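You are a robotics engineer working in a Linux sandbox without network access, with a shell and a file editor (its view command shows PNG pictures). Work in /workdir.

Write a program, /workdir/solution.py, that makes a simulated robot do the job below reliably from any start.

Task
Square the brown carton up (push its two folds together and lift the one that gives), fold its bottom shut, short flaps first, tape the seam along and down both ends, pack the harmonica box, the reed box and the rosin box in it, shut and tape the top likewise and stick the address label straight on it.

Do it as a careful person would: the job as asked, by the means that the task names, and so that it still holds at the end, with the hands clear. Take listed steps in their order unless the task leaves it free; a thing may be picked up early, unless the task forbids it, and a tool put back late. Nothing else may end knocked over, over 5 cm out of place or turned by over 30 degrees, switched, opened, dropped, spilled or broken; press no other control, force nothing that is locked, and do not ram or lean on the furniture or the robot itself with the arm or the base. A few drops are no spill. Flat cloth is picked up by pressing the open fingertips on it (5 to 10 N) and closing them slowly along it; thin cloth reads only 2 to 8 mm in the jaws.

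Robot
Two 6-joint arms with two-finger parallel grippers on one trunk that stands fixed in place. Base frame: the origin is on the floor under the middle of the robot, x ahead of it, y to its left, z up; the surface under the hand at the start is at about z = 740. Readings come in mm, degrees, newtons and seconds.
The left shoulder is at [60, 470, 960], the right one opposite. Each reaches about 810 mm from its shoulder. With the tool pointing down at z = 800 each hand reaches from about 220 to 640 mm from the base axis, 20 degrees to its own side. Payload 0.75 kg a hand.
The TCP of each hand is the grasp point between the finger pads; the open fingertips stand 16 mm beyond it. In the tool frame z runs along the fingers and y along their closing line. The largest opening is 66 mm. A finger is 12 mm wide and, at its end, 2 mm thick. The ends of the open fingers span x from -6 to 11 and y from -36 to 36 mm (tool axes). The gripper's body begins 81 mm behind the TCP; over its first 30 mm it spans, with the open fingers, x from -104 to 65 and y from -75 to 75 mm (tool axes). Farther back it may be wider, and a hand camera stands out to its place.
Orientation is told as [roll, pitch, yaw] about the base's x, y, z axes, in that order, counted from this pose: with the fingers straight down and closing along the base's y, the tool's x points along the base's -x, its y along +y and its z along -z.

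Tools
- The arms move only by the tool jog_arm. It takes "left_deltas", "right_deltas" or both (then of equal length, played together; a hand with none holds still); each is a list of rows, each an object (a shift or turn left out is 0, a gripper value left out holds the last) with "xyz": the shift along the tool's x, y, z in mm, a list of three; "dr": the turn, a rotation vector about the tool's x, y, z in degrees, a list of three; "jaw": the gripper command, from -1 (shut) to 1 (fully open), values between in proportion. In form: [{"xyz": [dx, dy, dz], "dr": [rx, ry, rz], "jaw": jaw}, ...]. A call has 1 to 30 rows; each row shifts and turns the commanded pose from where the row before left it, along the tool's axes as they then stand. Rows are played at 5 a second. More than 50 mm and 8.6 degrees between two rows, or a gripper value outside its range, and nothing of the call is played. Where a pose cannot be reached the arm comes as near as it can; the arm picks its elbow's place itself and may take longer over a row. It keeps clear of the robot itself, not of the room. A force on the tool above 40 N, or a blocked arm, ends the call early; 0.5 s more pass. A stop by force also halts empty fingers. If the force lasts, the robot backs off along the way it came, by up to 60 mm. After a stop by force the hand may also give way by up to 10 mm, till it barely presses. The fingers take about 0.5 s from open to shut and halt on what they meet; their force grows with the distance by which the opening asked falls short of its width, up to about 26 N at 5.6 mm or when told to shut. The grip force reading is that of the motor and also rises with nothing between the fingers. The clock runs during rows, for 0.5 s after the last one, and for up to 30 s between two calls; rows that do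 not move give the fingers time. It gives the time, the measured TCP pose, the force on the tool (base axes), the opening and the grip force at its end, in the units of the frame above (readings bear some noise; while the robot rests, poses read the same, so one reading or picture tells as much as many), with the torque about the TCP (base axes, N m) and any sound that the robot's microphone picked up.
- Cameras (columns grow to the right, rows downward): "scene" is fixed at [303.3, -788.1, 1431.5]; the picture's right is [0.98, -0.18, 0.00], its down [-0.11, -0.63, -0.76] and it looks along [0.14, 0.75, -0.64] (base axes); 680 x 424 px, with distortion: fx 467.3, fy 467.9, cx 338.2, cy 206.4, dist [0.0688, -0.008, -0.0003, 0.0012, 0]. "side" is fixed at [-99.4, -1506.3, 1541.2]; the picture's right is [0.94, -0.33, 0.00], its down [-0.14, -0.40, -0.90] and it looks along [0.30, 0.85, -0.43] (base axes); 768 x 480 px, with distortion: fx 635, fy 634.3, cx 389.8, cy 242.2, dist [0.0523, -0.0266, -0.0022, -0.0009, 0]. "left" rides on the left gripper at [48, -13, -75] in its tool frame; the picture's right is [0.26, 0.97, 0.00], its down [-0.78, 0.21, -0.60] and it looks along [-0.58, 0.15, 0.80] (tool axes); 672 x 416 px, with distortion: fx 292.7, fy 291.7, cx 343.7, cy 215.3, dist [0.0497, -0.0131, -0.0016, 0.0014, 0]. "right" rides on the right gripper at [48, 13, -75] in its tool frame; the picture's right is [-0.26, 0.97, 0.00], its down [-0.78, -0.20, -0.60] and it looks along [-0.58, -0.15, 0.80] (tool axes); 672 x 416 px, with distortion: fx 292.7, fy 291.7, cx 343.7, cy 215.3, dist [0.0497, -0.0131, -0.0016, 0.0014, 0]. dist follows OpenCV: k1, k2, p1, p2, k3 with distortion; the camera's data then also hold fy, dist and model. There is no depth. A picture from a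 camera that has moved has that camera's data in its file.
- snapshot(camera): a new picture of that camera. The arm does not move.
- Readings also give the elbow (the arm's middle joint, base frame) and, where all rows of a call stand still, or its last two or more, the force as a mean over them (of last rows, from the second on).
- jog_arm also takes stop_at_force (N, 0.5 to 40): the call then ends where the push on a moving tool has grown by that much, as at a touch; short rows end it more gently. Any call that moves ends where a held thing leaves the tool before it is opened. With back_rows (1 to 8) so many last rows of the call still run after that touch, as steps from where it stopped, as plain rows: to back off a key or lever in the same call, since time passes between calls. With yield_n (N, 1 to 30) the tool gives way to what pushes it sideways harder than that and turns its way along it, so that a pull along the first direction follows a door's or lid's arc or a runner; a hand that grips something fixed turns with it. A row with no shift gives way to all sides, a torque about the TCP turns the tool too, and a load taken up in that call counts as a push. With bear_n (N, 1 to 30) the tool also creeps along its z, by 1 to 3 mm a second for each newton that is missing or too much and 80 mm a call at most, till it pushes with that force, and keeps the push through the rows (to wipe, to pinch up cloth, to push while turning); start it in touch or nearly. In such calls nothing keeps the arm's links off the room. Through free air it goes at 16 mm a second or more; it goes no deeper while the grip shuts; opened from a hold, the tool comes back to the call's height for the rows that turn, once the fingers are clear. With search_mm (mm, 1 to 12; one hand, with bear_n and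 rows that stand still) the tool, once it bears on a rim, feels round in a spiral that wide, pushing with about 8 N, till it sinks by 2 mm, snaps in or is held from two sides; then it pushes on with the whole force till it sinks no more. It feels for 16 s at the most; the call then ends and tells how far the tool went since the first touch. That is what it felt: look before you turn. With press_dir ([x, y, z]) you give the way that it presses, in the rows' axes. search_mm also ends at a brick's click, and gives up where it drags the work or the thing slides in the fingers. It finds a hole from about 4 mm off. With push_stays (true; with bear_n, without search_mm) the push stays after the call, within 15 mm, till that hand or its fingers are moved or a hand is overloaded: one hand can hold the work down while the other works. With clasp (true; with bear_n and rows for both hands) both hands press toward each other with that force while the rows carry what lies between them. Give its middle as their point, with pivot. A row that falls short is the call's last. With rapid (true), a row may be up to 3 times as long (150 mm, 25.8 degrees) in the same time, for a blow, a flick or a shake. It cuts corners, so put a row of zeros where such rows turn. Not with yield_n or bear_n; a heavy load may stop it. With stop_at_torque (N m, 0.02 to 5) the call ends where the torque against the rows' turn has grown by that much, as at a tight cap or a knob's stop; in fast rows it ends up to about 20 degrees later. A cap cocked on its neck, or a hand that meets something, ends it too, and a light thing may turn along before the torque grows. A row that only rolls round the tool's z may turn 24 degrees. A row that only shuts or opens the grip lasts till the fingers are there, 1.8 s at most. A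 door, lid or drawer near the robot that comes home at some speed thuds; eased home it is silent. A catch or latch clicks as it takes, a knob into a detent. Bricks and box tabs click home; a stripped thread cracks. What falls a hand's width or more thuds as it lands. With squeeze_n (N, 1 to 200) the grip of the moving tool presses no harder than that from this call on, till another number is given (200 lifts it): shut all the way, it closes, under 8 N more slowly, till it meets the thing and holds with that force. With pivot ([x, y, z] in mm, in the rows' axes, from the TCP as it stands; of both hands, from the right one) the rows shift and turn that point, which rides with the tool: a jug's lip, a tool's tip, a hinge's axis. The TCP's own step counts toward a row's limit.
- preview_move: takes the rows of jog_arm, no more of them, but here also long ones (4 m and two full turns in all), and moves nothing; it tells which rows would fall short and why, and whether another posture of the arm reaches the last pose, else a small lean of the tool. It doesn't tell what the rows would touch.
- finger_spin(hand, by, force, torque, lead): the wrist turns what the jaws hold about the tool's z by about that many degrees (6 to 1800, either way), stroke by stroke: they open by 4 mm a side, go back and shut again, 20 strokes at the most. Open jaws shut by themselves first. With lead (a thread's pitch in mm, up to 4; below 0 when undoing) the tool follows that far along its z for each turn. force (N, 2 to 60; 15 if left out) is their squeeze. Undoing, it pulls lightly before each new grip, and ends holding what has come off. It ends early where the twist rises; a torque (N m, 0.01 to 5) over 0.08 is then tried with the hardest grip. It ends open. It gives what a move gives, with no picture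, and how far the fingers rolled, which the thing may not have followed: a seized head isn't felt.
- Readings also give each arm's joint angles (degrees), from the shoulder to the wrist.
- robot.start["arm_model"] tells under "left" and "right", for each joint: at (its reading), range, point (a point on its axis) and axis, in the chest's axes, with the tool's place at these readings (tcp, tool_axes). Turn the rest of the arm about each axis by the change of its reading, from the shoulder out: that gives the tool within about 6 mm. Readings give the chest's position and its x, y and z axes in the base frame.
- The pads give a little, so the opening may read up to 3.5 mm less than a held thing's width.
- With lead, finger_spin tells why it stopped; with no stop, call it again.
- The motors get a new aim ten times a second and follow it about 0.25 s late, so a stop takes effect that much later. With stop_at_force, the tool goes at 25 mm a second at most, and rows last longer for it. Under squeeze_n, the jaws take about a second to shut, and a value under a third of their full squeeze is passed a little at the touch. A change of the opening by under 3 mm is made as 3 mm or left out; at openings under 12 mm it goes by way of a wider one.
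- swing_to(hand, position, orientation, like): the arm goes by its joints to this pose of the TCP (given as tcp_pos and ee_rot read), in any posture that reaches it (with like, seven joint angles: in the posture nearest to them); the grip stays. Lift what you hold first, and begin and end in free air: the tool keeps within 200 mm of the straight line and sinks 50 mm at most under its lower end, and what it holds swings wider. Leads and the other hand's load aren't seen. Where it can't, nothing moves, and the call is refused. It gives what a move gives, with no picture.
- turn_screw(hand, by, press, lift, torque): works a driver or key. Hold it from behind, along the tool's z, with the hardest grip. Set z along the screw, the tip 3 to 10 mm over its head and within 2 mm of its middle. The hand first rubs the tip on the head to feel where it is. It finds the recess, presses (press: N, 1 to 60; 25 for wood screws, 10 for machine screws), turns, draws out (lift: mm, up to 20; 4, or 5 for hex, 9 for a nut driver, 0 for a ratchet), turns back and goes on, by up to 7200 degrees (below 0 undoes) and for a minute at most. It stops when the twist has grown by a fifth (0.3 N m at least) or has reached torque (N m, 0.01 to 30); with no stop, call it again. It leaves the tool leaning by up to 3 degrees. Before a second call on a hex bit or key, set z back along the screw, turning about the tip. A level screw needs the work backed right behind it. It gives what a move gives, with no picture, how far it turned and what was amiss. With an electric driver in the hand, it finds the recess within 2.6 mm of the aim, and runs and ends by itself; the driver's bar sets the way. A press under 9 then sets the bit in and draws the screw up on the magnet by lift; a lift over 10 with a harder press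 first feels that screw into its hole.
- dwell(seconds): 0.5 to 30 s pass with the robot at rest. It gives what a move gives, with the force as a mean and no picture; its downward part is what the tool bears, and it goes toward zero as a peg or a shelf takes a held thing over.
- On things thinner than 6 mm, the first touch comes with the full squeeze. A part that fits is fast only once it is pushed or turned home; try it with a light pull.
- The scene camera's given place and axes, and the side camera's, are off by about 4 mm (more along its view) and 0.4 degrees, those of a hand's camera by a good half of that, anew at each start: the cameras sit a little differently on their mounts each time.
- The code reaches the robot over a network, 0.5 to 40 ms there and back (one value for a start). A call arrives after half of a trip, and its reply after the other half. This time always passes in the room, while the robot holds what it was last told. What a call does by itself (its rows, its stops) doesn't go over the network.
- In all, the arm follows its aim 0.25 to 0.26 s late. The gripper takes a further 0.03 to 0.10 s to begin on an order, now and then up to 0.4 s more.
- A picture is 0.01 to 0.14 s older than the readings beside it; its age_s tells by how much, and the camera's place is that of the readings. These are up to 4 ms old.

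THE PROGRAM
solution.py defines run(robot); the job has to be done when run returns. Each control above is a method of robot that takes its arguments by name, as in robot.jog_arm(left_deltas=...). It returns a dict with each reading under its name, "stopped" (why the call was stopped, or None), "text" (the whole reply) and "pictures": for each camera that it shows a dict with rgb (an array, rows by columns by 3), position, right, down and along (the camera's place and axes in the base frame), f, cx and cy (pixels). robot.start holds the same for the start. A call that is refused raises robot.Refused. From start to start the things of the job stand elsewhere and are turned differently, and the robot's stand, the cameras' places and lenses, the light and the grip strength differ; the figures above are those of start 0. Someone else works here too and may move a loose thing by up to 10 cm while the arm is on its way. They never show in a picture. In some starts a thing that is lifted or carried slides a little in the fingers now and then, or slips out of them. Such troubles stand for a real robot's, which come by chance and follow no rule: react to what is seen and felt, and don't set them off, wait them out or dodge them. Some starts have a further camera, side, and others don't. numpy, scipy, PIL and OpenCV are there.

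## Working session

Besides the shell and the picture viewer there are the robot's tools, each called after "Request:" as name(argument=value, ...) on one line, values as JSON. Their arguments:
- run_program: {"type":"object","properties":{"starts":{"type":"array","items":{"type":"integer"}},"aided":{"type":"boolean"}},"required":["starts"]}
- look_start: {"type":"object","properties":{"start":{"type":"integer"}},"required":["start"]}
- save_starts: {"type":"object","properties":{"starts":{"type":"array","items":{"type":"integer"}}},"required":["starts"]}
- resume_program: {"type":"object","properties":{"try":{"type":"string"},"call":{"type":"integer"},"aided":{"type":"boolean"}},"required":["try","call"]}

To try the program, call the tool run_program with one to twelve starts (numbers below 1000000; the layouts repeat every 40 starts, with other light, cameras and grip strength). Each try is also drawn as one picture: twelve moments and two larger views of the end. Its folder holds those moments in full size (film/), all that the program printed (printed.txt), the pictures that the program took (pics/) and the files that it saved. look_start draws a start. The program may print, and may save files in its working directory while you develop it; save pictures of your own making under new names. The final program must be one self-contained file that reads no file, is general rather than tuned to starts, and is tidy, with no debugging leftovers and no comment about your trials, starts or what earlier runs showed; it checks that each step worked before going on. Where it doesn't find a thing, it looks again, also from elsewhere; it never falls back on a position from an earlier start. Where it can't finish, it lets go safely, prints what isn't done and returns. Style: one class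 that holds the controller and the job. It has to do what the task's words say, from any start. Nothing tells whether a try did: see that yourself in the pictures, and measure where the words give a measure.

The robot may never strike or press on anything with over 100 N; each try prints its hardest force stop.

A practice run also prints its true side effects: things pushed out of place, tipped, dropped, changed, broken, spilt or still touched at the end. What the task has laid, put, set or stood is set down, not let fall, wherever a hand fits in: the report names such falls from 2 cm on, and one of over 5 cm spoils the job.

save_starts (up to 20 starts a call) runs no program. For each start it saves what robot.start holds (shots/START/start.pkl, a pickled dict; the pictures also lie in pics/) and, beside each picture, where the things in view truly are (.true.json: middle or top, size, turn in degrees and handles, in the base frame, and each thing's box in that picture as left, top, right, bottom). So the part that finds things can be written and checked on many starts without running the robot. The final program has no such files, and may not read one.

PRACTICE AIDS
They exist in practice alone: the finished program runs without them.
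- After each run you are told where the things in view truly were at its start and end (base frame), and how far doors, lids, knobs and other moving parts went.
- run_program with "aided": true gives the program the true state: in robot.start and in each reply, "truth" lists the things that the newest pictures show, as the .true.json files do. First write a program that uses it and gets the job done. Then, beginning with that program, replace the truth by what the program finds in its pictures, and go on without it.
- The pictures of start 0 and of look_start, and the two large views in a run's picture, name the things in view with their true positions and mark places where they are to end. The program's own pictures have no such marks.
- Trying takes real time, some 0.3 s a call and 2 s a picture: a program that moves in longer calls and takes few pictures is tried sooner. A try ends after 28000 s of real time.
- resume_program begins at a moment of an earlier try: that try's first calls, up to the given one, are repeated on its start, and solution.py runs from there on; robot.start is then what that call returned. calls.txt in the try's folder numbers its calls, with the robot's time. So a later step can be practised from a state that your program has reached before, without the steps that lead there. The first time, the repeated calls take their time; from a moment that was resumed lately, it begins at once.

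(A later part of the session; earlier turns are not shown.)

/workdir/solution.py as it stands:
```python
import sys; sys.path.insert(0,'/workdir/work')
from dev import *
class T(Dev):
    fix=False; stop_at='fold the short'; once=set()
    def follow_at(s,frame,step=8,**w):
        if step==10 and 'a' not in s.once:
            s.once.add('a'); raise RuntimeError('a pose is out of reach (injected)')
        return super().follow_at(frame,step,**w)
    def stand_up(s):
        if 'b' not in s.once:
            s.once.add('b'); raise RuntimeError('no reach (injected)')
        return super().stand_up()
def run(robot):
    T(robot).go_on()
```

Request:
run_program(starts=[205,201,202,207,210,211], aided=true)

```text
start 205: the program ran to its end; ended at 695 s after 325 calls; force stops 0; side effects: none; picture: runs/084_start205/film.png
truly, at the start (base frame, mm): brown carton middle [420.0, -201.0, 742.0], turned -107.0 degrees; harmonica box middle [273.0, 60.0, 755.0], turned -112.0 degrees; brown carton inside top [378.0, -188.0, 828.0], turned -107.0 degrees; reed box middle [393.0, 18.0, 753.0], turned -51.0 degrees; rosin box middle [438.0, 209.0, 754.0], turned -176.0 degrees; address label middle [500.0, 21.0, 815.0], turned -90.0 degrees; brown carton back top flap middle [459.0, -392.0, 752.0], turned to 0.0 degrees (shut 90.0, open 0.0); brown carton back wall middle [369.0, -364.0, 752.0], turned to 178.0 degrees (shut 90.0, open 0.0); label feeder middle [526.0, 21.0, 777.0], turned -90.0 degrees; brown carton right top flap middle [444.0, -424.0, 745.0], turned to -0.0 degrees (shut 90.0, open 0.0); brown carton right wall middle [359.0, -397.0, 745.0], turned to 2.0 degrees (shut 90.0, open 0.0); brown carton front top flap middle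 [510.0, -230.0, 742.0], turned to 0.0 degrees (shut 90.0, open 0.0); brown carton back bottom flap middle [280.0, -335.0, 752.0], turned to 0.0 degrees (shut 90.0, open 0.0); brown carton left top flap middle [517.0, -195.0, 749.0], turned to 0.0 degrees (shut 90.0, open 0.0); brown carton left wall middle [431.0, -168.0, 749.0], turned to 2.0 degrees (shut 90.0, open 0.0); brown carton right bottom flap middle [273.0, -370.0, 745.0], turned to -0.0 degrees (shut 90.0, open 0.0)
truly, at the end (base frame, mm): brown carton middle [314.0, -183.0, 876.0], turned -46.0 degrees; harmonica box middle [498.0, 280.0, 755.0], turned 1.0 degrees; brown carton inside top [376.0, -123.0, 921.0], turned -46.0 degrees; reed box middle [271.0, 300.0, 753.0], turned -180.0 degrees; rosin box middle [383.0, 311.0, 754.0], turned -179.0 degrees; address label middle [500.0, 21.0, 815.0], turned -90.0 degrees; brown carton left bottom flap middle [293.0, -35.0, 966.0], turned to 0.6 degrees (shut 90.0, open 0.0); brown carton front bottom flap middle [314.0, -183.0, 970.0], turned to 0.0 degrees (shut 90.0, open 0.0); brown carton left wall middle [293.0, -35.0, 876.0], turned to 89.6 degrees (shut 90.0, open 0.0); brown carton right bottom flap middle [461.0, -211.0, 966.0], turned to 0.0 degrees (shut 90.0, open 0.0); brown carton back bottom flap middle [441.0, -63.0, 970.0], turned to -1.4 degrees (shut 90.0, open 0.0); brown carton left top flap middle [293.0, -35.0, 787.0], turned to 0.4 degrees (shut 90.0, open 0.0); brown carton right wall middle [461.0, -211.0, 876.0], turned to 89.6 degrees (shut 90.0, open 0.0); brown carton back wall middle [440.0, -64.0, 876.0], turned to 90.4 degrees (shut 90.0, open 0.0); brown carton front top flap middle [314.0, -182.0, 783.0], turned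 to 1.1 degrees (shut 90.0, open 0.0)
truly, parts that move: brown carton back top flap turns from 90 (shut) to 0 (open) degrees: 0 at the start, 0 to 0.6 on the way, 0.6 at the end; brown carton back wall turns from 90 (shut) to 0 (open) degrees: 178 at the start, 45 to 178 on the way, 90.4 at the end; brown carton right top flap turns from 90 (shut) to 0 (open) degrees: -0 at the start, -0.1 to 0.1 on the way, 0.1 at the end; brown carton right wall turns from 90 (shut) to 0 (open) degrees: 2 at the start, 2 to 135 on the way, 89.6 at the end; brown carton front top flap turns from 90 (shut) to 0 (open) degrees: 0 at the start, 0 to 1.1 on the way, 1.1 at the end; brown carton back bottom flap turns from 90 (shut) to 0 (open) degrees: 0 at the start, -2.2 to 0.2 on the way, -1.4 at the end; brown carton left top flap turns from 90 (shut) to 0 (open) degrees: 0 at the start, 0 to 0.4 on the way, 0.4 at the end; brown carton left wall turns from 90 (shut) to 0 (open) degrees: 2 at the start, 2 to 135 on the way, 89.6 at the end
Couldn't square the carton: a pose is out of reach (injected).
Couldn't stand the carton up: no reach (injected).

start 201: the program ran to its end; ended at 779 s after 386 calls; force stops 0; side effects: none; picture: runs/084_start201/film.png
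truly, at the start (base frame, mm): brown carton middle [390.0, -165.0, 742.0], turned -90.0 degrees; harmonica box middle [274.0, 33.0, 755.0], turned 102.0 degrees; brown carton inside top [345.0, -165.0, 828.0], turned -90.0 degrees; reed box middle [369.0, 109.0, 753.0], turned -75.0 degrees; rosin box middle [513.0, 178.0, 754.0], turned 156.0 degrees; address label middle [520.0, 70.0, 815.0], turned -90.0 degrees; brown carton left wall middle [390.0, -130.0, 749.0], turned to 2.0 degrees (shut 90.0, open 0.0); brown carton back wall middle [390.0, -335.0, 752.0], turned to 178.0 degrees (shut 90.0, open 0.0); brown carton left top flap middle [480.0, -130.0, 749.0], turned to 0.0 degrees (shut 90.0, open 0.0); brown carton front top flap middle [484.0, -165.0, 742.0], turned to 0.0 degrees (shut 90.0, open 0.0); brown carton left bottom flap middle [300.0, -130.0, 749.0], turned to 0.0 degrees (shut 90.0, open 0.0); brown carton front bottom flap middle [296.0, -165.0, 742.0], turned to 0.0 degrees (shut 90.0, open 0.0); brown carton back top flap middle [484.0, -335.0, 752.0], turned to 0.0 degrees (shut 90.0, open 0.0); brown carton back bottom flap middle [296.0, -335.0, 752.0], turned to 0.0 degrees (shut 90.0, open 0.0); brown carton right wall middle [390.0, -370.0, 745.0], turned to 2.0 degrees (shut 90.0, open 0.0); brown carton right bottom flap middle [300.0, -370.0, 745.0], turned to -0.0 degrees (shut 90.0, open 0.0)
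truly, at the end (base frame, mm): brown carton middle [304.0, -179.0, 876.0], turned -47.0 degrees; harmonica box middle [290.0, 311.0, 755.0], turned -179.0 degrees; brown carton inside top [367.0, -120.0, 921.0], turned -47.0 degrees; reed box middle [424.0, 320.0, 753.0], turned 1.0 degrees; rosin box middle [536.0, 279.0, 754.0], turned -180.0 degrees; address label middle [520.0, 70.0, 815.0], turned -90.0 degrees; brown carton left bottom flap middle [284.0, -31.0, 966.0], turned to 0.3 degrees (shut 90.0, open 0.0); brown carton front bottom flap middle [304.0, -179.0, 970.0], turned to 0.0 degrees (shut 90.0, open 0.0); brown carton left wall middle [284.0, -31.0, 876.0], turned to 89.4 degrees (shut 90.0, open 0.0); brown carton back bottom flap middle [432.0, -60.0, 970.0], turned to -1.3 degrees (shut 90.0, open 0.0); brown carton right bottom flap middle [451.0, -209.0, 966.0], turned to 0.2 degrees (shut 90.0, open 0.0); brown carton left top flap middle [284.0, -31.0, 787.0], turned to 0.3 degrees (shut 90.0, open 0.0); brown carton back wall middle [431.0, -61.0, 876.0], turned to 90.6 degrees (shut 90.0, open 0.0); brown carton front top flap middle [304.0, -178.0, 783.0], turned to 1.2 degrees (shut 90.0, open 0.0); brown carton right wall middle [451.0, -209.0, 876.0], turned to 89.4 degrees (shut 90.0, open 0.0)
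truly, parts that move: brown carton left wall turns from 90 (shut) to 0 (open) degrees: 2 at the start, 2 to 135 on the way, 89.4 at the end; brown carton back wall turns from 90 (shut) to 0 (open) degrees: 178 at the start, 45 to 178 on the way, 90.6 at the end; brown carton left top flap turns from 90 (shut) to 0 (open) degrees: 0 at the start, 0 to 0.4 on the way, 0.3 at the end; brown carton front top flap turns from 90 (shut) to 0 (open) degrees: 0 at the start, 0 to 1.2 on the way, 1.2 at the end; brown carton left bottom flap turns from 90 (shut) to 0 (open) degrees: 0 at the start, 0 to 0.6 on the way, 0.3 at the end; brown carton front bottom flap turns from 90 (shut) to 0 (open) degrees: 0 at the start, 0 to 0.1 on the way, 0 at the end; brown carton back top flap turns from 90 (shut) to 0 (open) degrees: 0 at the start, 0 to 0.8 on the way, 0.3 at the end; brown carton back bottom flap turns from 90 (shut) to 0 (open) degrees: 0 at the start, -2.1 to 0.1 on the way, -1.3 at the end
Couldn't put the reed box aside: the reed box has moved.
Couldn't square the carton: a pose is out of reach (injected).
Couldn't stand the carton up: no reach (injected).

start 202: the program ran to its end; ended at 745 s after 352 calls; force stops 0; side effects: none; picture: runs/084_start202/film.png
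truly, at the start (base frame, mm): brown carton middle [329.0, -125.0, 742.0], turned -63.0 degrees; harmonica box middle [266.0, 123.0, 755.0], turned 100.0 degrees; brown carton inside top [289.0, -145.0, 828.0], turned -63.0 degrees; reed box middle [372.0, 89.0, 753.0], turned -172.0 degrees; rosin box middle [415.0, 247.0, 754.0], turned 38.0 degrees; address label middle [583.0, 7.0, 815.0], turned -87.0 degrees; brown carton back wall middle [406.0, -276.0, 752.0], turned to 178.0 degrees (shut 90.0, open 0.0); brown carton left wall middle [313.0, -93.0, 749.0], turned to 2.0 degrees (shut 90.0, open 0.0); brown carton front top flap middle [413.0, -82.0, 742.0], turned to 0.0 degrees (shut 90.0, open 0.0); brown carton back top flap middle [489.0, -234.0, 752.0], turned to 0.0 degrees (shut 90.0, open 0.0); brown carton left top flap middle [394.0, -53.0, 749.0], turned to 0.0 degrees (shut 90.0, open 0.0); brown carton right wall middle [421.0, -308.0, 745.0], turned to 2.0 degrees (shut 90.0, open 0.0); brown carton front bottom flap middle [245.0, -167.0, 742.0], turned to 0.0 degrees (shut 90.0, open 0.0); brown carton back bottom flap middle [322.0, -319.0, 752.0], turned to 0.0 degrees (shut 90.0, open 0.0); brown carton left bottom flap middle [233.0, -134.0, 749.0], turned to 0.0 degrees (shut 90.0, open 0.0); brown carton right top flap middle [502.0, -267.0, 745.0], turned to -0.0 degrees (shut 90.0, open 0.0)
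truly, at the end (base frame, mm): brown carton middle [304.0, -186.0, 876.0], turned -47.0 degrees; harmonica box middle [525.0, 280.0, 755.0], turned 0.0 degrees; brown carton inside top [367.0, -127.0, 921.0], turned -47.0 degrees; reed box middle [292.0, 309.0, 753.0], turned 0.0 degrees; rosin box middle [397.0, 307.0, 754.0], turned -180.0 degrees; address label middle [583.0, 7.0, 815.0], turned -87.0 degrees; brown carton left bottom flap middle [285.0, -39.0, 966.0], turned to 0.3 degrees (shut 90.0, open 0.0); brown carton front bottom flap middle [304.0, -186.0, 970.0], turned to 0.1 degrees (shut 90.0, open 0.0); brown carton left wall middle [285.0, -38.0, 876.0], turned to 89.2 degrees (shut 90.0, open 0.0); brown carton back bottom flap middle [433.0, -68.0, 970.0], turned to -1.4 degrees (shut 90.0, open 0.0); brown carton right bottom flap middle [451.0, -216.0, 966.0], turned to 0.3 degrees (shut 90.0, open 0.0); brown carton left top flap middle [285.0, -39.0, 787.0], turned to 0.3 degrees (shut 90.0, open 0.0); brown carton back wall middle [432.0, -69.0, 876.0], turned to 90.8 degrees (shut 90.0, open 0.0); brown carton front top flap middle [304.0, -186.0, 783.0], turned to 1.0 degrees (shut 90.0, open 0.0); brown carton right wall middle [451.0, -216.0, 876.0], turned to 89.2 degrees (shut 90.0, open 0.0)
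truly, parts that move: brown carton back wall turns from 90 (shut) to 0 (open) degrees: 178 at the start, 45 to 178 on the way, 90.8 at the end; brown carton left wall turns from 90 (shut) to 0 (open) degrees: 2 at the start, 2 to 135 on the way, 89.2 at the end; brown carton front top flap turns from 90 (shut) to 0 (open) degrees: 0 at the start, 0 to 1 on the way, 1 at the end; brown carton back top flap turns from 90 (shut) to 0 (open) degrees: 0 at the start, 0 to 0.1 on the way, 0.1 at the end; brown carton left top flap turns from 90 (shut) to 0 (open) degrees: 0 at the start, 0 to 0.5 on the way, 0.3 at the end; brown carton right wall turns from 90 (shut) to 0 (open) degrees: 2 at the start, 2 to 135 on the way, 89.2 at the end; brown carton front bottom flap turns from 90 (shut) to 0 (open) degrees: 0 at the start, 0 to 0.1 on the way, 0.1 at the end; brown carton back bottom flap turns from 90 (shut) to 0 (open) degrees: 0 at the start, -1.4 to 0 on the way, -1.4 at the end
Couldn't square the carton: a pose is out of reach (injected).
Couldn't stand the carton up: no reach (injected).

start 207: the program ran to its end; ended at 660 s after 323 calls; force stops 0; side effects: none; picture: runs/084_start207/film.png
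truly, at the start (base frame, mm): brown carton middle [390.0, -241.0, 742.0], turned -96.0 degrees; harmonica box middle [378.0, -39.0, 755.0], turned 162.0 degrees; brown carton inside top [345.0, -237.0, 828.0], turned -96.0 degrees; reed box middle [315.0, 169.0, 753.0], turned 151.0 degrees; rosin box middle [450.0, 76.0, 754.0], turned -164.0 degrees; address label middle [586.0, 23.0, 815.0], turned -111.0 degrees; brown carton back top flap middle [465.0, -420.0, 752.0], turned to 0.0 degrees (shut 90.0, open 0.0); brown carton back wall middle [372.0, -410.0, 752.0], turned to 178.0 degrees (shut 90.0, open 0.0); brown carton front top flap middle [483.0, -251.0, 742.0], turned to 0.0 degrees (shut 90.0, open 0.0); brown carton left top flap middle [483.0, -216.0, 749.0], turned to 0.0 degrees (shut 90.0, open 0.0); brown carton left wall middle [394.0, -206.0, 749.0], turned to 2.0 degrees (shut 90.0, open 0.0); brown carton right top flap middle [457.0, -455.0, 745.0], turned to -0.0 degrees (shut 90.0, open 0.0); brown carton right wall middle [368.0, -445.0, 745.0], turned to 2.0 degrees (shut 90.0, open 0.0); brown carton back bottom flap middle [278.0, -400.0, 752.0], turned to 0.0 degrees (shut 90.0, open 0.0); brown carton front bottom flap middle [296.0, -231.0, 742.0], turned to 0.0 degrees (shut 90.0, open 0.0); brown carton left bottom flap middle [304.0, -197.0, 749.0], turned to 0.0 degrees (shut 90.0, open 0.0)
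truly, at the end (base frame, mm): brown carton middle [305.0, -186.0, 876.0], turned -47.0 degrees; harmonica box middle [539.0, 283.0, 755.0], turned -179.0 degrees; brown carton inside top [369.0, -126.0, 921.0], turned -47.0 degrees; rosin box middle [421.0, 307.0, 754.0], turned 0.0 degrees; address label middle [586.0, 23.0, 815.0], turned -111.0 degrees; brown carton left bottom flap middle [285.0, -37.0, 966.0], turned to 0.1 degrees (shut 90.0, open 0.0); brown carton front bottom flap middle [305.0, -185.0, 970.0], turned to 0.2 degrees (shut 90.0, open 0.0); brown carton left wall middle [285.0, -37.0, 876.0], turned to 90.3 degrees (shut 90.0, open 0.0); brown carton back bottom flap middle [432.0, -66.0, 970.0], turned to -1.4 degrees (shut 90.0, open 0.0); brown carton right bottom flap middle [451.0, -215.0, 966.0], turned to 1.0 degrees (shut 90.0, open 0.0); brown carton left top flap middle [286.0, -37.0, 787.0], turned to 0.3 degrees (shut 90.0, open 0.0); brown carton back wall middle [432.0, -67.0, 876.0], turned to 89.7 degrees (shut 90.0, open 0.0); brown carton front top flap middle [306.0, -185.0, 783.0], turned to 1.2 degrees (shut 90.0, open 0.0); brown carton right wall middle [451.0, -215.0, 876.0], turned to 90.3 degrees (shut 90.0, open 0.0)
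truly, parts that move: brown carton back top flap turns from 90 (shut) to 0 (open) degrees: 0 at the start, -0.1 to 0 on the way, -0.1 at the end; brown carton back wall turns from 90 (shut) to 0 (open) degrees: 178 at the start, 45 to 178 on the way, 89.7 at the end; brown carton front top flap turns from 90 (shut) to 0 (open) degrees: 0 at the start, 0 to 1.2 on the way, 1.2 at the end; brown carton left top flap turns from 90 (shut) to 0 (open) degrees: 0 at the start, 0 to 0.5 on the way, 0.3 at the end; brown carton left wall turns from 90 (shut) to 0 (open) degrees: 2 at the start, 2 to 135 on the way, 90.3 at the end; brown carton right top flap turns from 90 (shut) to 0 (open) degrees: -0 at the start, -0 to 1.1 on the way, 0.4 at the end; brown carton right wall turns from 90 (shut) to 0 (open) degrees: 2 at the start, 2 to 135 on the way, 90.3 at the end; brown carton back bottom flap turns from 90 (shut) to 0 (open) degrees: 0 at the start, -1.4 to 0 on the way, -1.4 at the end
Couldn't put the harmonica box aside: the harmonica box has moved.
Couldn't square the carton: a pose is out of reach (injected).
Couldn't stand the carton up: no reach (injected).

start 210: the program ran to its end; ended at 827 s after 384 calls; force stops 0; side effects: none; picture: runs/084_start210/film.png
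truly, at the start (base frame, mm): brown carton middle [428.0, -179.0, 742.0], turned -91.0 degrees; harmonica box middle [245.0, -42.0, 755.0], turned 81.0 degrees; brown carton inside top [384.0, -178.0, 828.0], turned -91.0 degrees; reed box middle [528.0, 204.0, 753.0], turned -65.0 degrees; rosin box middle [372.0, 95.0, 754.0], turned 122.0 degrees; address label middle [461.0, 35.0, 815.0], turned -90.0 degrees; label feeder middle [487.0, 35.0, 777.0], turned -90.0 degrees; brown carton front bottom flap middle [335.0, -177.0, 742.0], turned to 0.0 degrees (shut 90.0, open 0.0); brown carton left bottom flap middle [339.0, -141.0, 749.0], turned to 0.0 degrees (shut 90.0, open 0.0); brown carton left wall middle [429.0, -144.0, 749.0], turned to 2.0 degrees (shut 90.0, open 0.0); brown carton back bottom flap middle [330.0, -346.0, 752.0], turned to 0.0 degrees (shut 90.0, open 0.0); brown carton back wall middle [424.0, -349.0, 752.0], turned to 178.0 degrees (shut 90.0, open 0.0); brown carton right bottom flap middle [333.0, -382.0, 745.0], turned to -0.0 degrees (shut 90.0, open 0.0); brown carton right wall middle [423.0, -384.0, 745.0], turned to 2.0 degrees (shut 90.0, open 0.0); brown carton left top flap middle [519.0, -146.0, 749.0], turned to 0.0 degrees (shut 90.0, open 0.0); brown carton front top flap middle [522.0, -181.0, 742.0], turned to 0.0 degrees (shut 90.0, open 0.0)
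truly, at the end (base frame, mm): brown carton middle [304.0, -180.0, 876.0], turned -47.0 degrees; harmonica box middle [409.0, 313.0, 755.0], turned 0.0 degrees; brown carton inside top [368.0, -121.0, 921.0], turned -47.0 degrees; reed box middle [528.0, 204.0, 753.0], turned -65.0 degrees; rosin box middle [285.0, 304.0, 754.0], turned 0.0 degrees; address label middle [461.0, 35.0, 815.0], turned -90.0 degrees; brown carton left bottom flap middle [286.0, -33.0, 966.0], turned to 0.1 degrees (shut 90.0, open 0.0); brown carton front bottom flap middle [305.0, -180.0, 970.0], turned to 0.2 degrees (shut 90.0, open 0.0); brown carton left wall middle [286.0, -33.0, 876.0], turned to 89.1 degrees (shut 90.0, open 0.0); brown carton right bottom flap middle [452.0, -211.0, 966.0], turned to 0.3 degrees (shut 90.0, open 0.0); brown carton back bottom flap middle [434.0, -63.0, 970.0], turned to -1.5 degrees (shut 90.0, open 0.0); brown carton left top flap middle [286.0, -33.0, 787.0], turned to 0.3 degrees (shut 90.0, open 0.0); brown carton right wall middle [452.0, -211.0, 876.0], turned to 89.1 degrees (shut 90.0, open 0.0); brown carton back wall middle [433.0, -64.0, 876.0], turned to 90.9 degrees (shut 90.0, open 0.0); brown carton front top flap middle [305.0, -180.0, 783.0], turned to 1.3 degrees (shut 90.0, open 0.0)
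truly, parts that move: brown carton front bottom flap turns from 90 (shut) to 0 (open) degrees: 0 at the start, 0 to 0.2 on the way, 0.2 at the end; brown carton left bottom flap turns from 90 (shut) to 0 (open) degrees: 0 at the start, 0 to 0.6 on the way, 0.1 at the end; brown carton left wall turns from 90 (shut) to 0 (open) degrees: 2 at the start, 2 to 135 on the way, 89.1 at the end; brown carton back bottom flap turns from 90 (shut) to 0 (open) degrees: 0 at the start, -1.6 to 0.1 on the way, -1.5 at the end; brown carton back wall turns from 90 (shut) to 0 (open) degrees: 178 at the start, 45 to 178 on the way, 90.9 at the end; brown carton right bottom flap turns from 90 (shut) to 0 (open) degrees: -0 at the start, -0 to 1 on the way, 0.3 at the end; brown carton right wall turns from 90 (shut) to 0 (open) degrees: 2 at the start, 2 to 135 on the way, 89.1 at the end; brown carton left top flap turns from 90 (shut) to 0 (open) degrees: 0 at the start, 0 to 0.3 on the way, 0.3 at the end
Couldn't square the carton: a pose is out of reach (injected).
Couldn't stand the carton up: no reach (injected).

start 211: the program ran to its end; ended at 630 s after 291 calls; force stops 0; side effects: none; picture: runs/084_start211/film.png
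truly, at the start (base frame, mm): brown carton middle [352.0, -204.0, 742.0], turned -68.0 degrees; harmonica box middle [310.0, 237.0, 755.0], turned 143.0 degrees; brown carton inside top [311.0, -221.0, 828.0], turned -68.0 degrees; reed box middle [352.0, 98.0, 753.0], turned -104.0 degrees; rosin box middle [500.0, 210.0, 754.0], turned 110.0 degrees; address label middle [594.0, -19.0, 815.0], turned -91.0 degrees; brown carton left wall middle [339.0, -172.0, 749.0], turned to 2.0 degrees (shut 90.0, open 0.0); brown carton left bottom flap middle [256.0, -206.0, 749.0], turned to 0.0 degrees (shut 90.0, open 0.0); brown carton left top flap middle [422.0, -137.0, 749.0], turned to 0.0 degrees (shut 90.0, open 0.0); brown carton front bottom flap middle [265.0, -240.0, 742.0], turned to 0.0 degrees (shut 90.0, open 0.0); brown carton front top flap middle [439.0, -168.0, 742.0], turned to 0.0 degrees (shut 90.0, open 0.0); brown carton back wall middle [417.0, -361.0, 752.0], turned to 178.0 degrees (shut 90.0, open 0.0); brown carton back bottom flap middle [330.0, -397.0, 752.0], turned to 0.0 degrees (shut 90.0, open 0.0); brown carton back top flap middle [504.0, -326.0, 752.0], turned to 0.0 degrees (shut 90.0, open 0.0); brown carton right wall middle [430.0, -394.0, 745.0], turned to 2.0 degrees (shut 90.0, open 0.0); brown carton right bottom flap middle [347.0, -428.0, 745.0], turned to -0.0 degrees (shut 90.0, open 0.0)
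truly, at the end (base frame, mm): brown carton middle [306.0, -178.0, 876.0], turned -46.0 degrees; harmonica box middle [280.0, 344.0, 755.0], turned 91.0 degrees; brown carton inside top [368.0, -118.0, 921.0], turned -46.0 degrees; rosin box middle [500.0, 210.0, 754.0], turned 110.0 degrees; address label middle [594.0, -19.0, 815.0], turned -91.0 degrees; brown carton left bottom flap middle [286.0, -32.0, 966.0], turned to 0.2 degrees (shut 90.0, open 0.0); brown carton front bottom flap middle [306.0, -178.0, 970.0], turned to 0.1 degrees (shut 90.0, open 0.0); brown carton left wall middle [286.0, -32.0, 876.0], turned to 88.1 degrees (shut 90.0, open 0.0); brown carton right bottom flap middle [454.0, -208.0, 966.0], turned to 0.1 degrees (shut 90.0, open 0.0); brown carton back bottom flap middle [436.0, -61.0, 970.0], turned to -1.3 degrees (shut 90.0, open 0.0); brown carton left top flap middle [286.0, -32.0, 787.0], turned to 0.3 degrees (shut 90.0, open 0.0); brown carton right wall middle [455.0, -208.0, 876.0], turned to 88.1 degrees (shut 90.0, open 0.0); brown carton back wall middle [435.0, -62.0, 876.0], turned to 91.9 degrees (shut 90.0, open 0.0); brown carton front top flap middle [306.0, -177.0, 783.0], turned to 1.1 degrees (shut 90.0, open 0.0)
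truly, parts that move: brown carton left wall turns from 90 (shut) to 0 (open) degrees: 2 at the start, 2 to 135 on the way, 88.1 at the end; brown carton left bottom flap turns from 90 (shut) to 0 (open) degrees: 0 at the start, 0 to 0.6 on the way, 0.2 at the end; brown carton left top flap turns from 90 (shut) to 0 (open) degrees: 0 at the start, 0 to 0.7 on the way, 0.3 at the end; brown carton front bottom flap turns from 90 (shut) to 0 (open) degrees: 0 at the start, 0 to 0.1 on the way, 0.1 at the end; brown carton front top flap turns from 90 (shut) to 0 (open) degrees: 0 at the start, 0 to 1.1 on the way, 1.1 at the end; brown carton back wall turns from 90 (shut) to 0 (open) degrees: 178 at the start, 45 to 178 on the way, 91.9 at the end; brown carton back bottom flap turns from 90 (shut) to 0 (open) degrees: 0 at the start, -1.3 to 0.2 on the way, -1.3 at the end; brown carton back top flap turns from 90 (shut) to 0 (open) degrees: 0 at the start, -0.1 to 0.4 on the way, -0.1 at the end
Couldn't square the carton: a pose is out of reach (injected).
Couldn't stand the carton up: no reach (injected).
```

```bash
cd /workdir && for s in 205 201 210; do echo "- $s"; grep -A1 "^== \|^dragged" runs/084_start$s/log.txt | grep "^==" | tail -9 | cut -d' ' -f6- | tr '\n' ';'; echo; work/sec 084 $s "recover|push the|slide" 150 | grep "carton tube\|^dragged" | tail -7; done; cat work/dry_out.txt | cut -c1-330 | head -3; python3 work/strip.py /workdir/solution.py; cp solution.py work/solution_085.py; cp -r work/src work/src_v14
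```

```text
- 205
slide the flat carton clear;square the carton;recover;square the carton;stand the carton up;recover;push the carton within reach;stand the carton up;fold the short bottom flaps;
dragged #152 L p[ 337 469 1090] e[-3 0 -2] F[ 1 -1 0] g66 R p[ 392 -264 770] e[6 5 7] F[2 2 4] g0 | None None None lw=2 rw=2
dragged #172 L p[281 -85 764] e[-6 -8 8] F[ 0 -5 8] g0 R p[ 506 -450 768] e[3 1 3] F[8 0 1] g0 | [396, -184, 742] -90 0 btf=0 lbf=0 lw=2 rtf=0 rw=2
dragged #189 L p[ 338 466 1091] e[-1 -2 -1] F[ 2 -1 1] g65.6 R p[ 370 -284 770] e[7 7 8] F[6 6 6] g0 | [374, -200, 742] -90 0 btf=0 lbf=0 lw=2 rtf=0 r
 case17/4 carton tube_s (369,-298,-90) [26.7] err [-2.8 0.1 -0.4] [0.] a0.82 tilt 0 
 case19/4 carton tube_s (365,-398,-91) [94.2] err [-4. 0.6 -0.6] [0.] a0.81 tilt 0 
 case20/4 carton tube_s (366,-362,-91) [92.8] err [-3.9 0.4 -0.6] [-0.] a0.82 tilt 0 
- 201
recover;slide the flat carton clear;put the rosin box aside;square the carton;stand the carton up;recover;push the carton within reach;stand the carton up;fold the short bottom flaps;
 case17/2 carton tube_s (372,-285,-103) [26.1] err [-1.4 2.5 -0.7] [0.] a0.95 tilt 0 
dragged #215 L p[ 342 470 1093] e[-2 1 0] F[4 0 1] g65.5 R p[ 370 -192 769] e[-3 9 5] F[2 6 4] g0 | [388, -104, 742] -102 0 bbf=0 btf=0 fbf=0 lbf=0 lw
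 case18/4 carton tube_s (370,-187,-102) [2.] err [-2.1 -4.2 -0.6] [1.] a0.69 tilt 0 
 case19/2 carton tube_s (370,-187,-102) [2.] err [-0.4 1.1 -0.6] [0.] a0.95 tilt 0 
dragged #234 L p[ 343 469 1093] e[-1 0 0] F[ 3 -1 1] g65.5 R p[267 -6 764] e[6 1 7] F[ 0 -6 7] g0 | [366, -110, 742] -98 0 bbf=0 lbf=0 ltf=0 lw=2 rbf=
 case28/4 carton tube_s (337,-290,-99) [94.2] err [-2. -0.5 -0.1] [-0.] a0.82 tilt 0 
 case29/4 carton tube_s (342,-256,-99) [93.7] err [-2.4 -4.9 -0.2] [0.] a0.59 tilt 0 
- 210
square the carton;recover;slide the flat carton clear;square the carton;stand the carton up;recover;push the carton within reach;stand the carton up;fold the short bottom flaps;
dragged #256 L p[ 342 469 1096] e[-2 0 0] F[3 0 2] g65.9 R p[ 349 -274 768] e[2 8 7] F[3 7 7] g0 | [356, -189, 742] -91 0 bbf=0 btf=0 fbf=0 lbf=0 ltf=
 case20/4 carton tube_s (355,-274,-91) [2.] err [-7.8 -1.6 -0.6] [2.] a0.73 tilt 0 BAD
 case21/2 carton tube_s (355,-274,-91) [2.] err [-3.8 1.7 -0.5] [-0.] a0.95 tilt 0 
dragged #275 L p[ 344 470 1093] e[ 0 1 -2] F[ 3 -1 0] g65.9 R p[437 -86 763] e[0 3 7] F[-9 -7 11] g0 | [341, -181, 742] -87 0 btf=0 fbf=0 lbf=0 ltf=0 
 case22/4 carton tube_s (345,-266,-87) [2.] err [-6.7 -3.1 0.4] [2.] a0.62 tilt 0 
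 case26/4 carton tube_s (349,-367,-87) [94.3] err [-4.1 -1.3 -0.4] [-0.] a0.78 tilt 0 
 case27/4 carton tube_s (347,-335,-88) [93.1] err [-4.3 -0.4 -0.2] [0.] a0.67 tilt 0 
2(2) 4(2) 6(2) 8(2) 10(2) 12(2) 14(2) 16(2) 18(2) 20(2) 22(2) 24(2) 26(2) 28(2) 30(2) 32(2) 34(2) 36(2) 38(2) 1(2) 3(2) 5(2) 7(2) 9(2) 11(2) 13(2) 15(2) 17(2) 19(2) 23(2) 25(2) 27(2) 29(2) 31(2) 33(2) 35(2) 37(2) 39(2) 
0 FAIL at slide the flat carton clear: there is no room or reach for the next move t=102 calls 61 cpu 10 min score 20
    0 slide the flat carton clear -> there is no room or reach for the next mov
2278 lines, over 130: 0 max 130
```

Request:
run_program(starts=[212,213,214,215,216,217,218,219,220,221,222,223])

```text
start 212: the program ran to its end; ended at 1718 s after 858 calls; force stops 0; side effects: none; picture: runs/085_start212/film.png
truly, at the start (base frame, mm): brown carton middle [490.0, -165.0, 742.0], turned -90.0 degrees; harmonica box middle [390.0, 198.0, 755.0], turned 37.0 degrees; brown carton inside top [445.0, -165.0, 828.0], turned -90.0 degrees; reed box middle [483.0, 76.0, 753.0], turned 9.0 degrees; rosin box middle [496.0, 236.0, 754.0], turned 71.0 degrees; address label middle [620.0, 70.0, 815.0], turned -90.0 degrees; brown carton left bottom flap middle [400.0, -130.0, 749.0], turned to 0.0 degrees (shut 90.0, open 0.0); brown carton front bottom flap middle [396.0, -165.0, 742.0], turned to 0.0 degrees (shut 90.0, open 0.0); brown carton left wall middle [490.0, -130.0, 749.0], turned to 2.0 degrees (shut 90.0, open 0.0); brown carton back bottom flap middle [396.0, -335.0, 752.0], turned to 0.0 degrees (shut 90.0, open 0.0); brown carton left top flap middle [580.0, -130.0, 749.0], turned to 0.0 degrees (shut 90.0, open 0.0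); brown carton back wall middle [490.0, -335.0, 752.0], turned to 178.0 degrees (shut 90.0, open 0.0); brown carton front top flap middle [584.0, -165.0, 742.0], turned to 0.0 degrees (shut 90.0, open 0.0); brown carton right bottom flap middle [400.0, -370.0, 745.0], turned to -0.0 degrees (shut 90.0, open 0.0); brown carton right wall middle [490.0, -370.0, 745.0], turned to 2.0 degrees (shut 90.0, open 0.0); brown carton back top flap middle [584.0, -335.0, 752.0], turned to 0.0 degrees (shut 90.0, open 0.0)
truly, at the end (base frame, mm): brown carton middle [478.0, -62.0, 792.0], turned -43.0 degrees; address label middle [386.0, -153.0, 845.0], turned -134.0 degrees; blue tape gun middle [517.0, -584.0, 769.0], turned 11.0 degrees; brown carton back top flap middle [392.0, -159.0, 843.0], turned to 90.2 degrees (shut 90.0, open 0.0); brown carton right top flap middle [477.0, -181.0, 839.0], turned to 90.5 degrees (shut 90.0, open 0.0); brown carton back wall middle [362.0, -191.0, 792.0], turned to 91.4 degrees (shut 90.0, open 0.0); brown carton right wall middle [509.0, -210.0, 792.0], turned to 88.6 degrees (shut 90.0, open 0.0)
truly, parts that move: brown carton left bottom flap turns from 90 (shut) to 0 (open) degrees: 0 at the start, 0 to 150 on the way, 89.7 at the end; brown carton front bottom flap turns from 90 (shut) to 0 (open) degrees: 0 at the start, -0.4 to 90.3 on the way, 90 at the end; brown carton left wall turns from 90 (shut) to 0 (open) degrees: 2 at the start, 2 to 135 on the way, 88.6 at the end; brown carton back bottom flap turns from 90 (shut) to 0 (open) degrees: 0 at the start, -2.6 to 90.3 on the way, 90 at the end; brown carton left top flap turns from 90 (shut) to 0 (open) degrees: 0 at the start, 0 to 149.1 on the way, 90 at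 the end; brown carton back wall turns from 90 (shut) to 0 (open) degrees: 178 at the start, 45 to 178 on the way, 91.4 at the end; brown carton front top flap turns from 90 (shut) to 0 (open) degrees: 0 at the start, -1 to 90.3 on the way, 90.2 at the end; brown carton right bottom flap turns from 90 (shut) to 0 (open) degrees: -0 at the start, -0 to 148.8 on the way, 89.7 at the end
Couldn't fold the short bottom flaps: there is no room or reach for the next move.
Couldn't tape the bottom: the tape is missing at the left end.

start 213: the program ran to its end; ended at 1558 s after 760 calls; force stops 0; side effects: none; picture: runs/085_start213/film.png
truly, at the start (base frame, mm): brown carton middle [449.0, -222.0, 742.0], turned -77.0 degrees; harmonica box middle [491.0, 194.0, 755.0], turned -170.0 degrees; brown carton inside top [405.0, -233.0, 828.0], turned -77.0 degrees; reed box middle [360.0, 1.0, 753.0], turned -39.0 degrees; rosin box middle [331.0, 104.0, 754.0], turned 59.0 degrees; address label middle [564.0, 47.0, 815.0], turned -75.0 degrees; brown carton left bottom flap middle [353.0, -209.0, 749.0], turned to 0.0 degrees (shut 90.0, open 0.0); brown carton front bottom flap middle [357.0, -244.0, 742.0], turned to 0.0 degrees (shut 90.0, open 0.0); brown carton left wall middle [440.0, -188.0, 749.0], turned to 2.0 degrees (shut 90.0, open 0.0); brown carton left top flap middle [528.0, -167.0, 749.0], turned to 0.0 degrees (shut 90.0, open 0.0); brown carton front top flap middle [540.0, -200.0, 742.0], turned to 0.0 degrees (shut 90.0, open 0.0); brown carton back bottom flap middle [397.0, -409.0, 752.0], turned to 0.0 degrees (shut 90.0, open 0.0); label feeder middle [590.0, 54.0, 777.0], turned -75.0 degrees; brown carton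 back wall middle [488.0, -387.0, 752.0], turned to 178.0 degrees (shut 90.0, open 0.0); brown carton right bottom flap middle [409.0, -443.0, 745.0], turned to -0.0 degrees (shut 90.0, open 0.0); brown carton back top flap middle [580.0, -366.0, 752.0], turned to 0.0 degrees (shut 90.0, open 0.0)
truly, at the end (base frame, mm): brown carton middle [431.0, -124.0, 792.0], turned -53.0 degrees; address label middle [331.0, -203.0, 845.0], turned 36.0 degrees; brown carton right top flap middle [410.0, -241.0, 839.0], turned to 90.0 degrees (shut 90.0, open 0.0); brown carton back top flap middle [330.0, -206.0, 843.0], turned to 90.3 degrees (shut 90.0, open 0.0); brown carton right wall middle [437.0, -275.0, 792.0], turned to 88.4 degrees (shut 90.0, open 0.0); blue tape gun middle [490.0, -600.0, 769.0], turned 31.0 degrees; brown carton back wall middle [296.0, -232.0, 792.0], turned to 91.6 degrees (shut 90.0, open 0.0); brown carton front top flap middle [397.0, -150.0, 843.0], turned to 90.2 degrees (shut 90.0, open 0.0); brown carton left top flap middle [317.0, -115.0, 839.0], turned to 90.0 degrees (shut 90.0, open 0.0); brown carton back bottom flap middle [330.0, -206.0, 742.0], turned to 90.0 degrees (shut 90.0, open 0.0)
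truly, parts that move: brown carton left bottom flap turns from 90 (shut) to 0 (open) degrees: 0 at the start, 0 to 148.9 on the way, 89.7 at the end; brown carton front bottom flap turns from 90 (shut) to 0 (open) degrees: 0 at the start, 0 to 90.3 on the way, 90 at the end; brown carton left wall turns from 90 (shut) to 0 (open) degrees: 2 at the start, 2 to 135 on the way, 88.4 at the end; brown carton left top flap turns from 90 (shut) to 0 (open) degrees: 0 at the start, 0 to 150.3 on the way, 90 at the end; brown carton front top flap turns from 90 (shut) to 0 (open) degrees: 0 at the start, -1.1 to 90.3 on the way, 90.2 at the end; brown carton back bottom flap turns from 90 (shut) to 0 (open) degrees: 0 at the start, -1.3 to 90.3 on the way, 90 at the end; brown carton back wall turns from 90 (shut) to 0 (open) degrees: 178 at the start, 45 to 178 on the way, 91.6 at the end; brown carton right bottom flap turns from 90 (shut) to 0 (open) degrees: -0 at the start, -0 to 149.5 on the way, 89.7 at the end

start 214: the program ran to its end; ended at 1648 s after 822 calls; force stops 0; side effects: none; picture: runs/085_start214/film.png
truly, at the start (base frame, mm): harmonica box middle [241.0, 19.0, 755.0], turned -108.0 degrees; brown carton inside top [256.0, -225.0, 828.0], turned -86.0 degrees; reed box middle [401.0, -13.0, 753.0], turned 57.0 degrees; rosin box middle [348.0, 146.0, 754.0], turned 59.0 degrees; address label middle [581.0, -91.0, 815.0], turned -68.0 degrees; brown carton left top flap middle [387.0, -181.0, 749.0], turned to 0.0 degrees (shut 90.0, open 0.0); brown carton left wall middle [298.0, -187.0, 749.0], turned to 2.0 degrees (shut 90.0, open 0.0); brown carton back wall middle [312.0, -391.0, 752.0], turned to 178.0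 degrees (shut 90.0, open 0.0); brown carton back top flap middle [406.0, -385.0, 752.0], turned to 0.0 degrees (shut 90.0, open 0.0); brown carton front top flap middle [394.0, -215.0, 742.0], turned to 0.0 degrees (shut 90.0, open 0.0); brown carton right wall middle [314.0, -427.0, 745.0], turned to 2.0 degrees (shut 90.0, open 0.0); brown carton right top flap middle [404.0, -420.0, 745.0], turned to -0.0 degrees (shut 90.0, open 0.0); label feeder middle [605.0, -81.0, 777.0], turned -68.0 degrees; brown carton back bottom flap middle [218.0, -398.0, 752.0], turned to 0.0 degrees (shut 90.0, open 0.0); brown carton front bottom flap middle [206.0, -229.0, 742.0], turned to 0.0 degrees (shut 90.0, open 0.0); brown carton left bottom flap middle [208.0, -193.0, 749.0], turned to 0.0 degrees (shut 90.0, open 0.0)
truly, at the end (base frame, mm): brown carton middle [434.0, 75.0, 792.0], turned -53.0 degrees; address label middle [331.0, -1.0, 845.0], turned 37.0 degrees; blue tape gun middle [392.0, -595.0, 769.0], turned 9.0 degrees
truly, parts that move: brown carton left top flap turns from 90 (shut) to 0 (open) degrees: 0 at the start, 0 to 135.8 on the way, 90 at the end; brown carton left wall turns from 90 (shut) to 0 (open) degrees: 2 at the start, 2 to 135 on the way, 90.3 at the end; brown carton back wall turns from 90 (shut) to 0 (open) degrees: 178 at the start, 45 to 178 on the way, 89.7 at the end; brown carton back top flap turns from 90 (shut) to 0 (open) degrees: 0 at the start, -0.1 to 90.3 on the way, 90.3 at the end; brown carton front top flap turns from 90 (shut) to 0 (open) degrees: 0 at the start, -1.4 to 90.3 on the way, 90.2 at the end; brown carton right wall turns from 90 (shut) to 0 (open) degrees: 2 at the start, 2 to 94.2 on the way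, 90.3 at the end; brown carton right top flap turns from 90 (shut) to 0 (open) degrees: -0 at the start, -0 to 151.2 on the way, 91.7 at the end; brown carton back bottom flap turns from 90 (shut) to 0 (open) degrees: 0 at the start, -1.6 to 90.3 on the way, 90 at the end

start 215: the program ran to its end; ended at 1531 s after 757 calls; force stops 0; side effects: none; picture: runs/085_start215/film.png
truly, at the start (base frame, mm): brown carton middle [440.0, -215.0, 742.0], turned -90.0 degrees; harmonica box middle [330.0, 67.0, 755.0], turned -67.0 degrees; brown carton inside top [395.0, -215.0, 828.0], turned -90.0 degrees; reed box middle [442.0, -11.0, 753.0], turned 35.0 degrees; rosin box middle [411.0, 188.0, 754.0], turned -53.0 degrees; address label middle [570.0, 20.0, 815.0], turned -90.0 degrees; brown carton left bottom flap middle [350.0, -180.0, 749.0], turned to 0.0 degrees (shut 90.0, open 0.0); brown carton front bottom flap middle [346.0, -215.0, 742.0], turned to 0.0 degrees (shut 90.0, open 0.0); brown carton left wall middle [440.0, -180.0, 749.0], turned to 2.0 degrees (shut 90.0, open 0.0); brown carton back bottom flap middle [346.0, -385.0, 752.0], turned to 0.0 degrees (shut 90.0, open 0.0); label feeder middle [596.0, 20.0, 777.0], turned -90.0 degrees; brown carton back wall middle [440.0, -385.0, 752.0], turned to 178.0 degrees (shut 90.0, open 0.0); brown carton left top flap middle [530.0, -180.0, 749.0], turned to 0.0 degrees (shut 90.0, open 0.0); brown carton front top flap middle [534.0, -215.0, 742.0], turned to 0.0 degrees (shut 90.0, open 0.0); brown carton right bottom flap middle [350.0, -420.0, 745.0], turned to -0.0 degrees (shut 90.0, open 0.0); brown carton right wall middle [440.0, -420.0, 745.0], turned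 to 2.0 degrees (shut 90.0, open 0.0)
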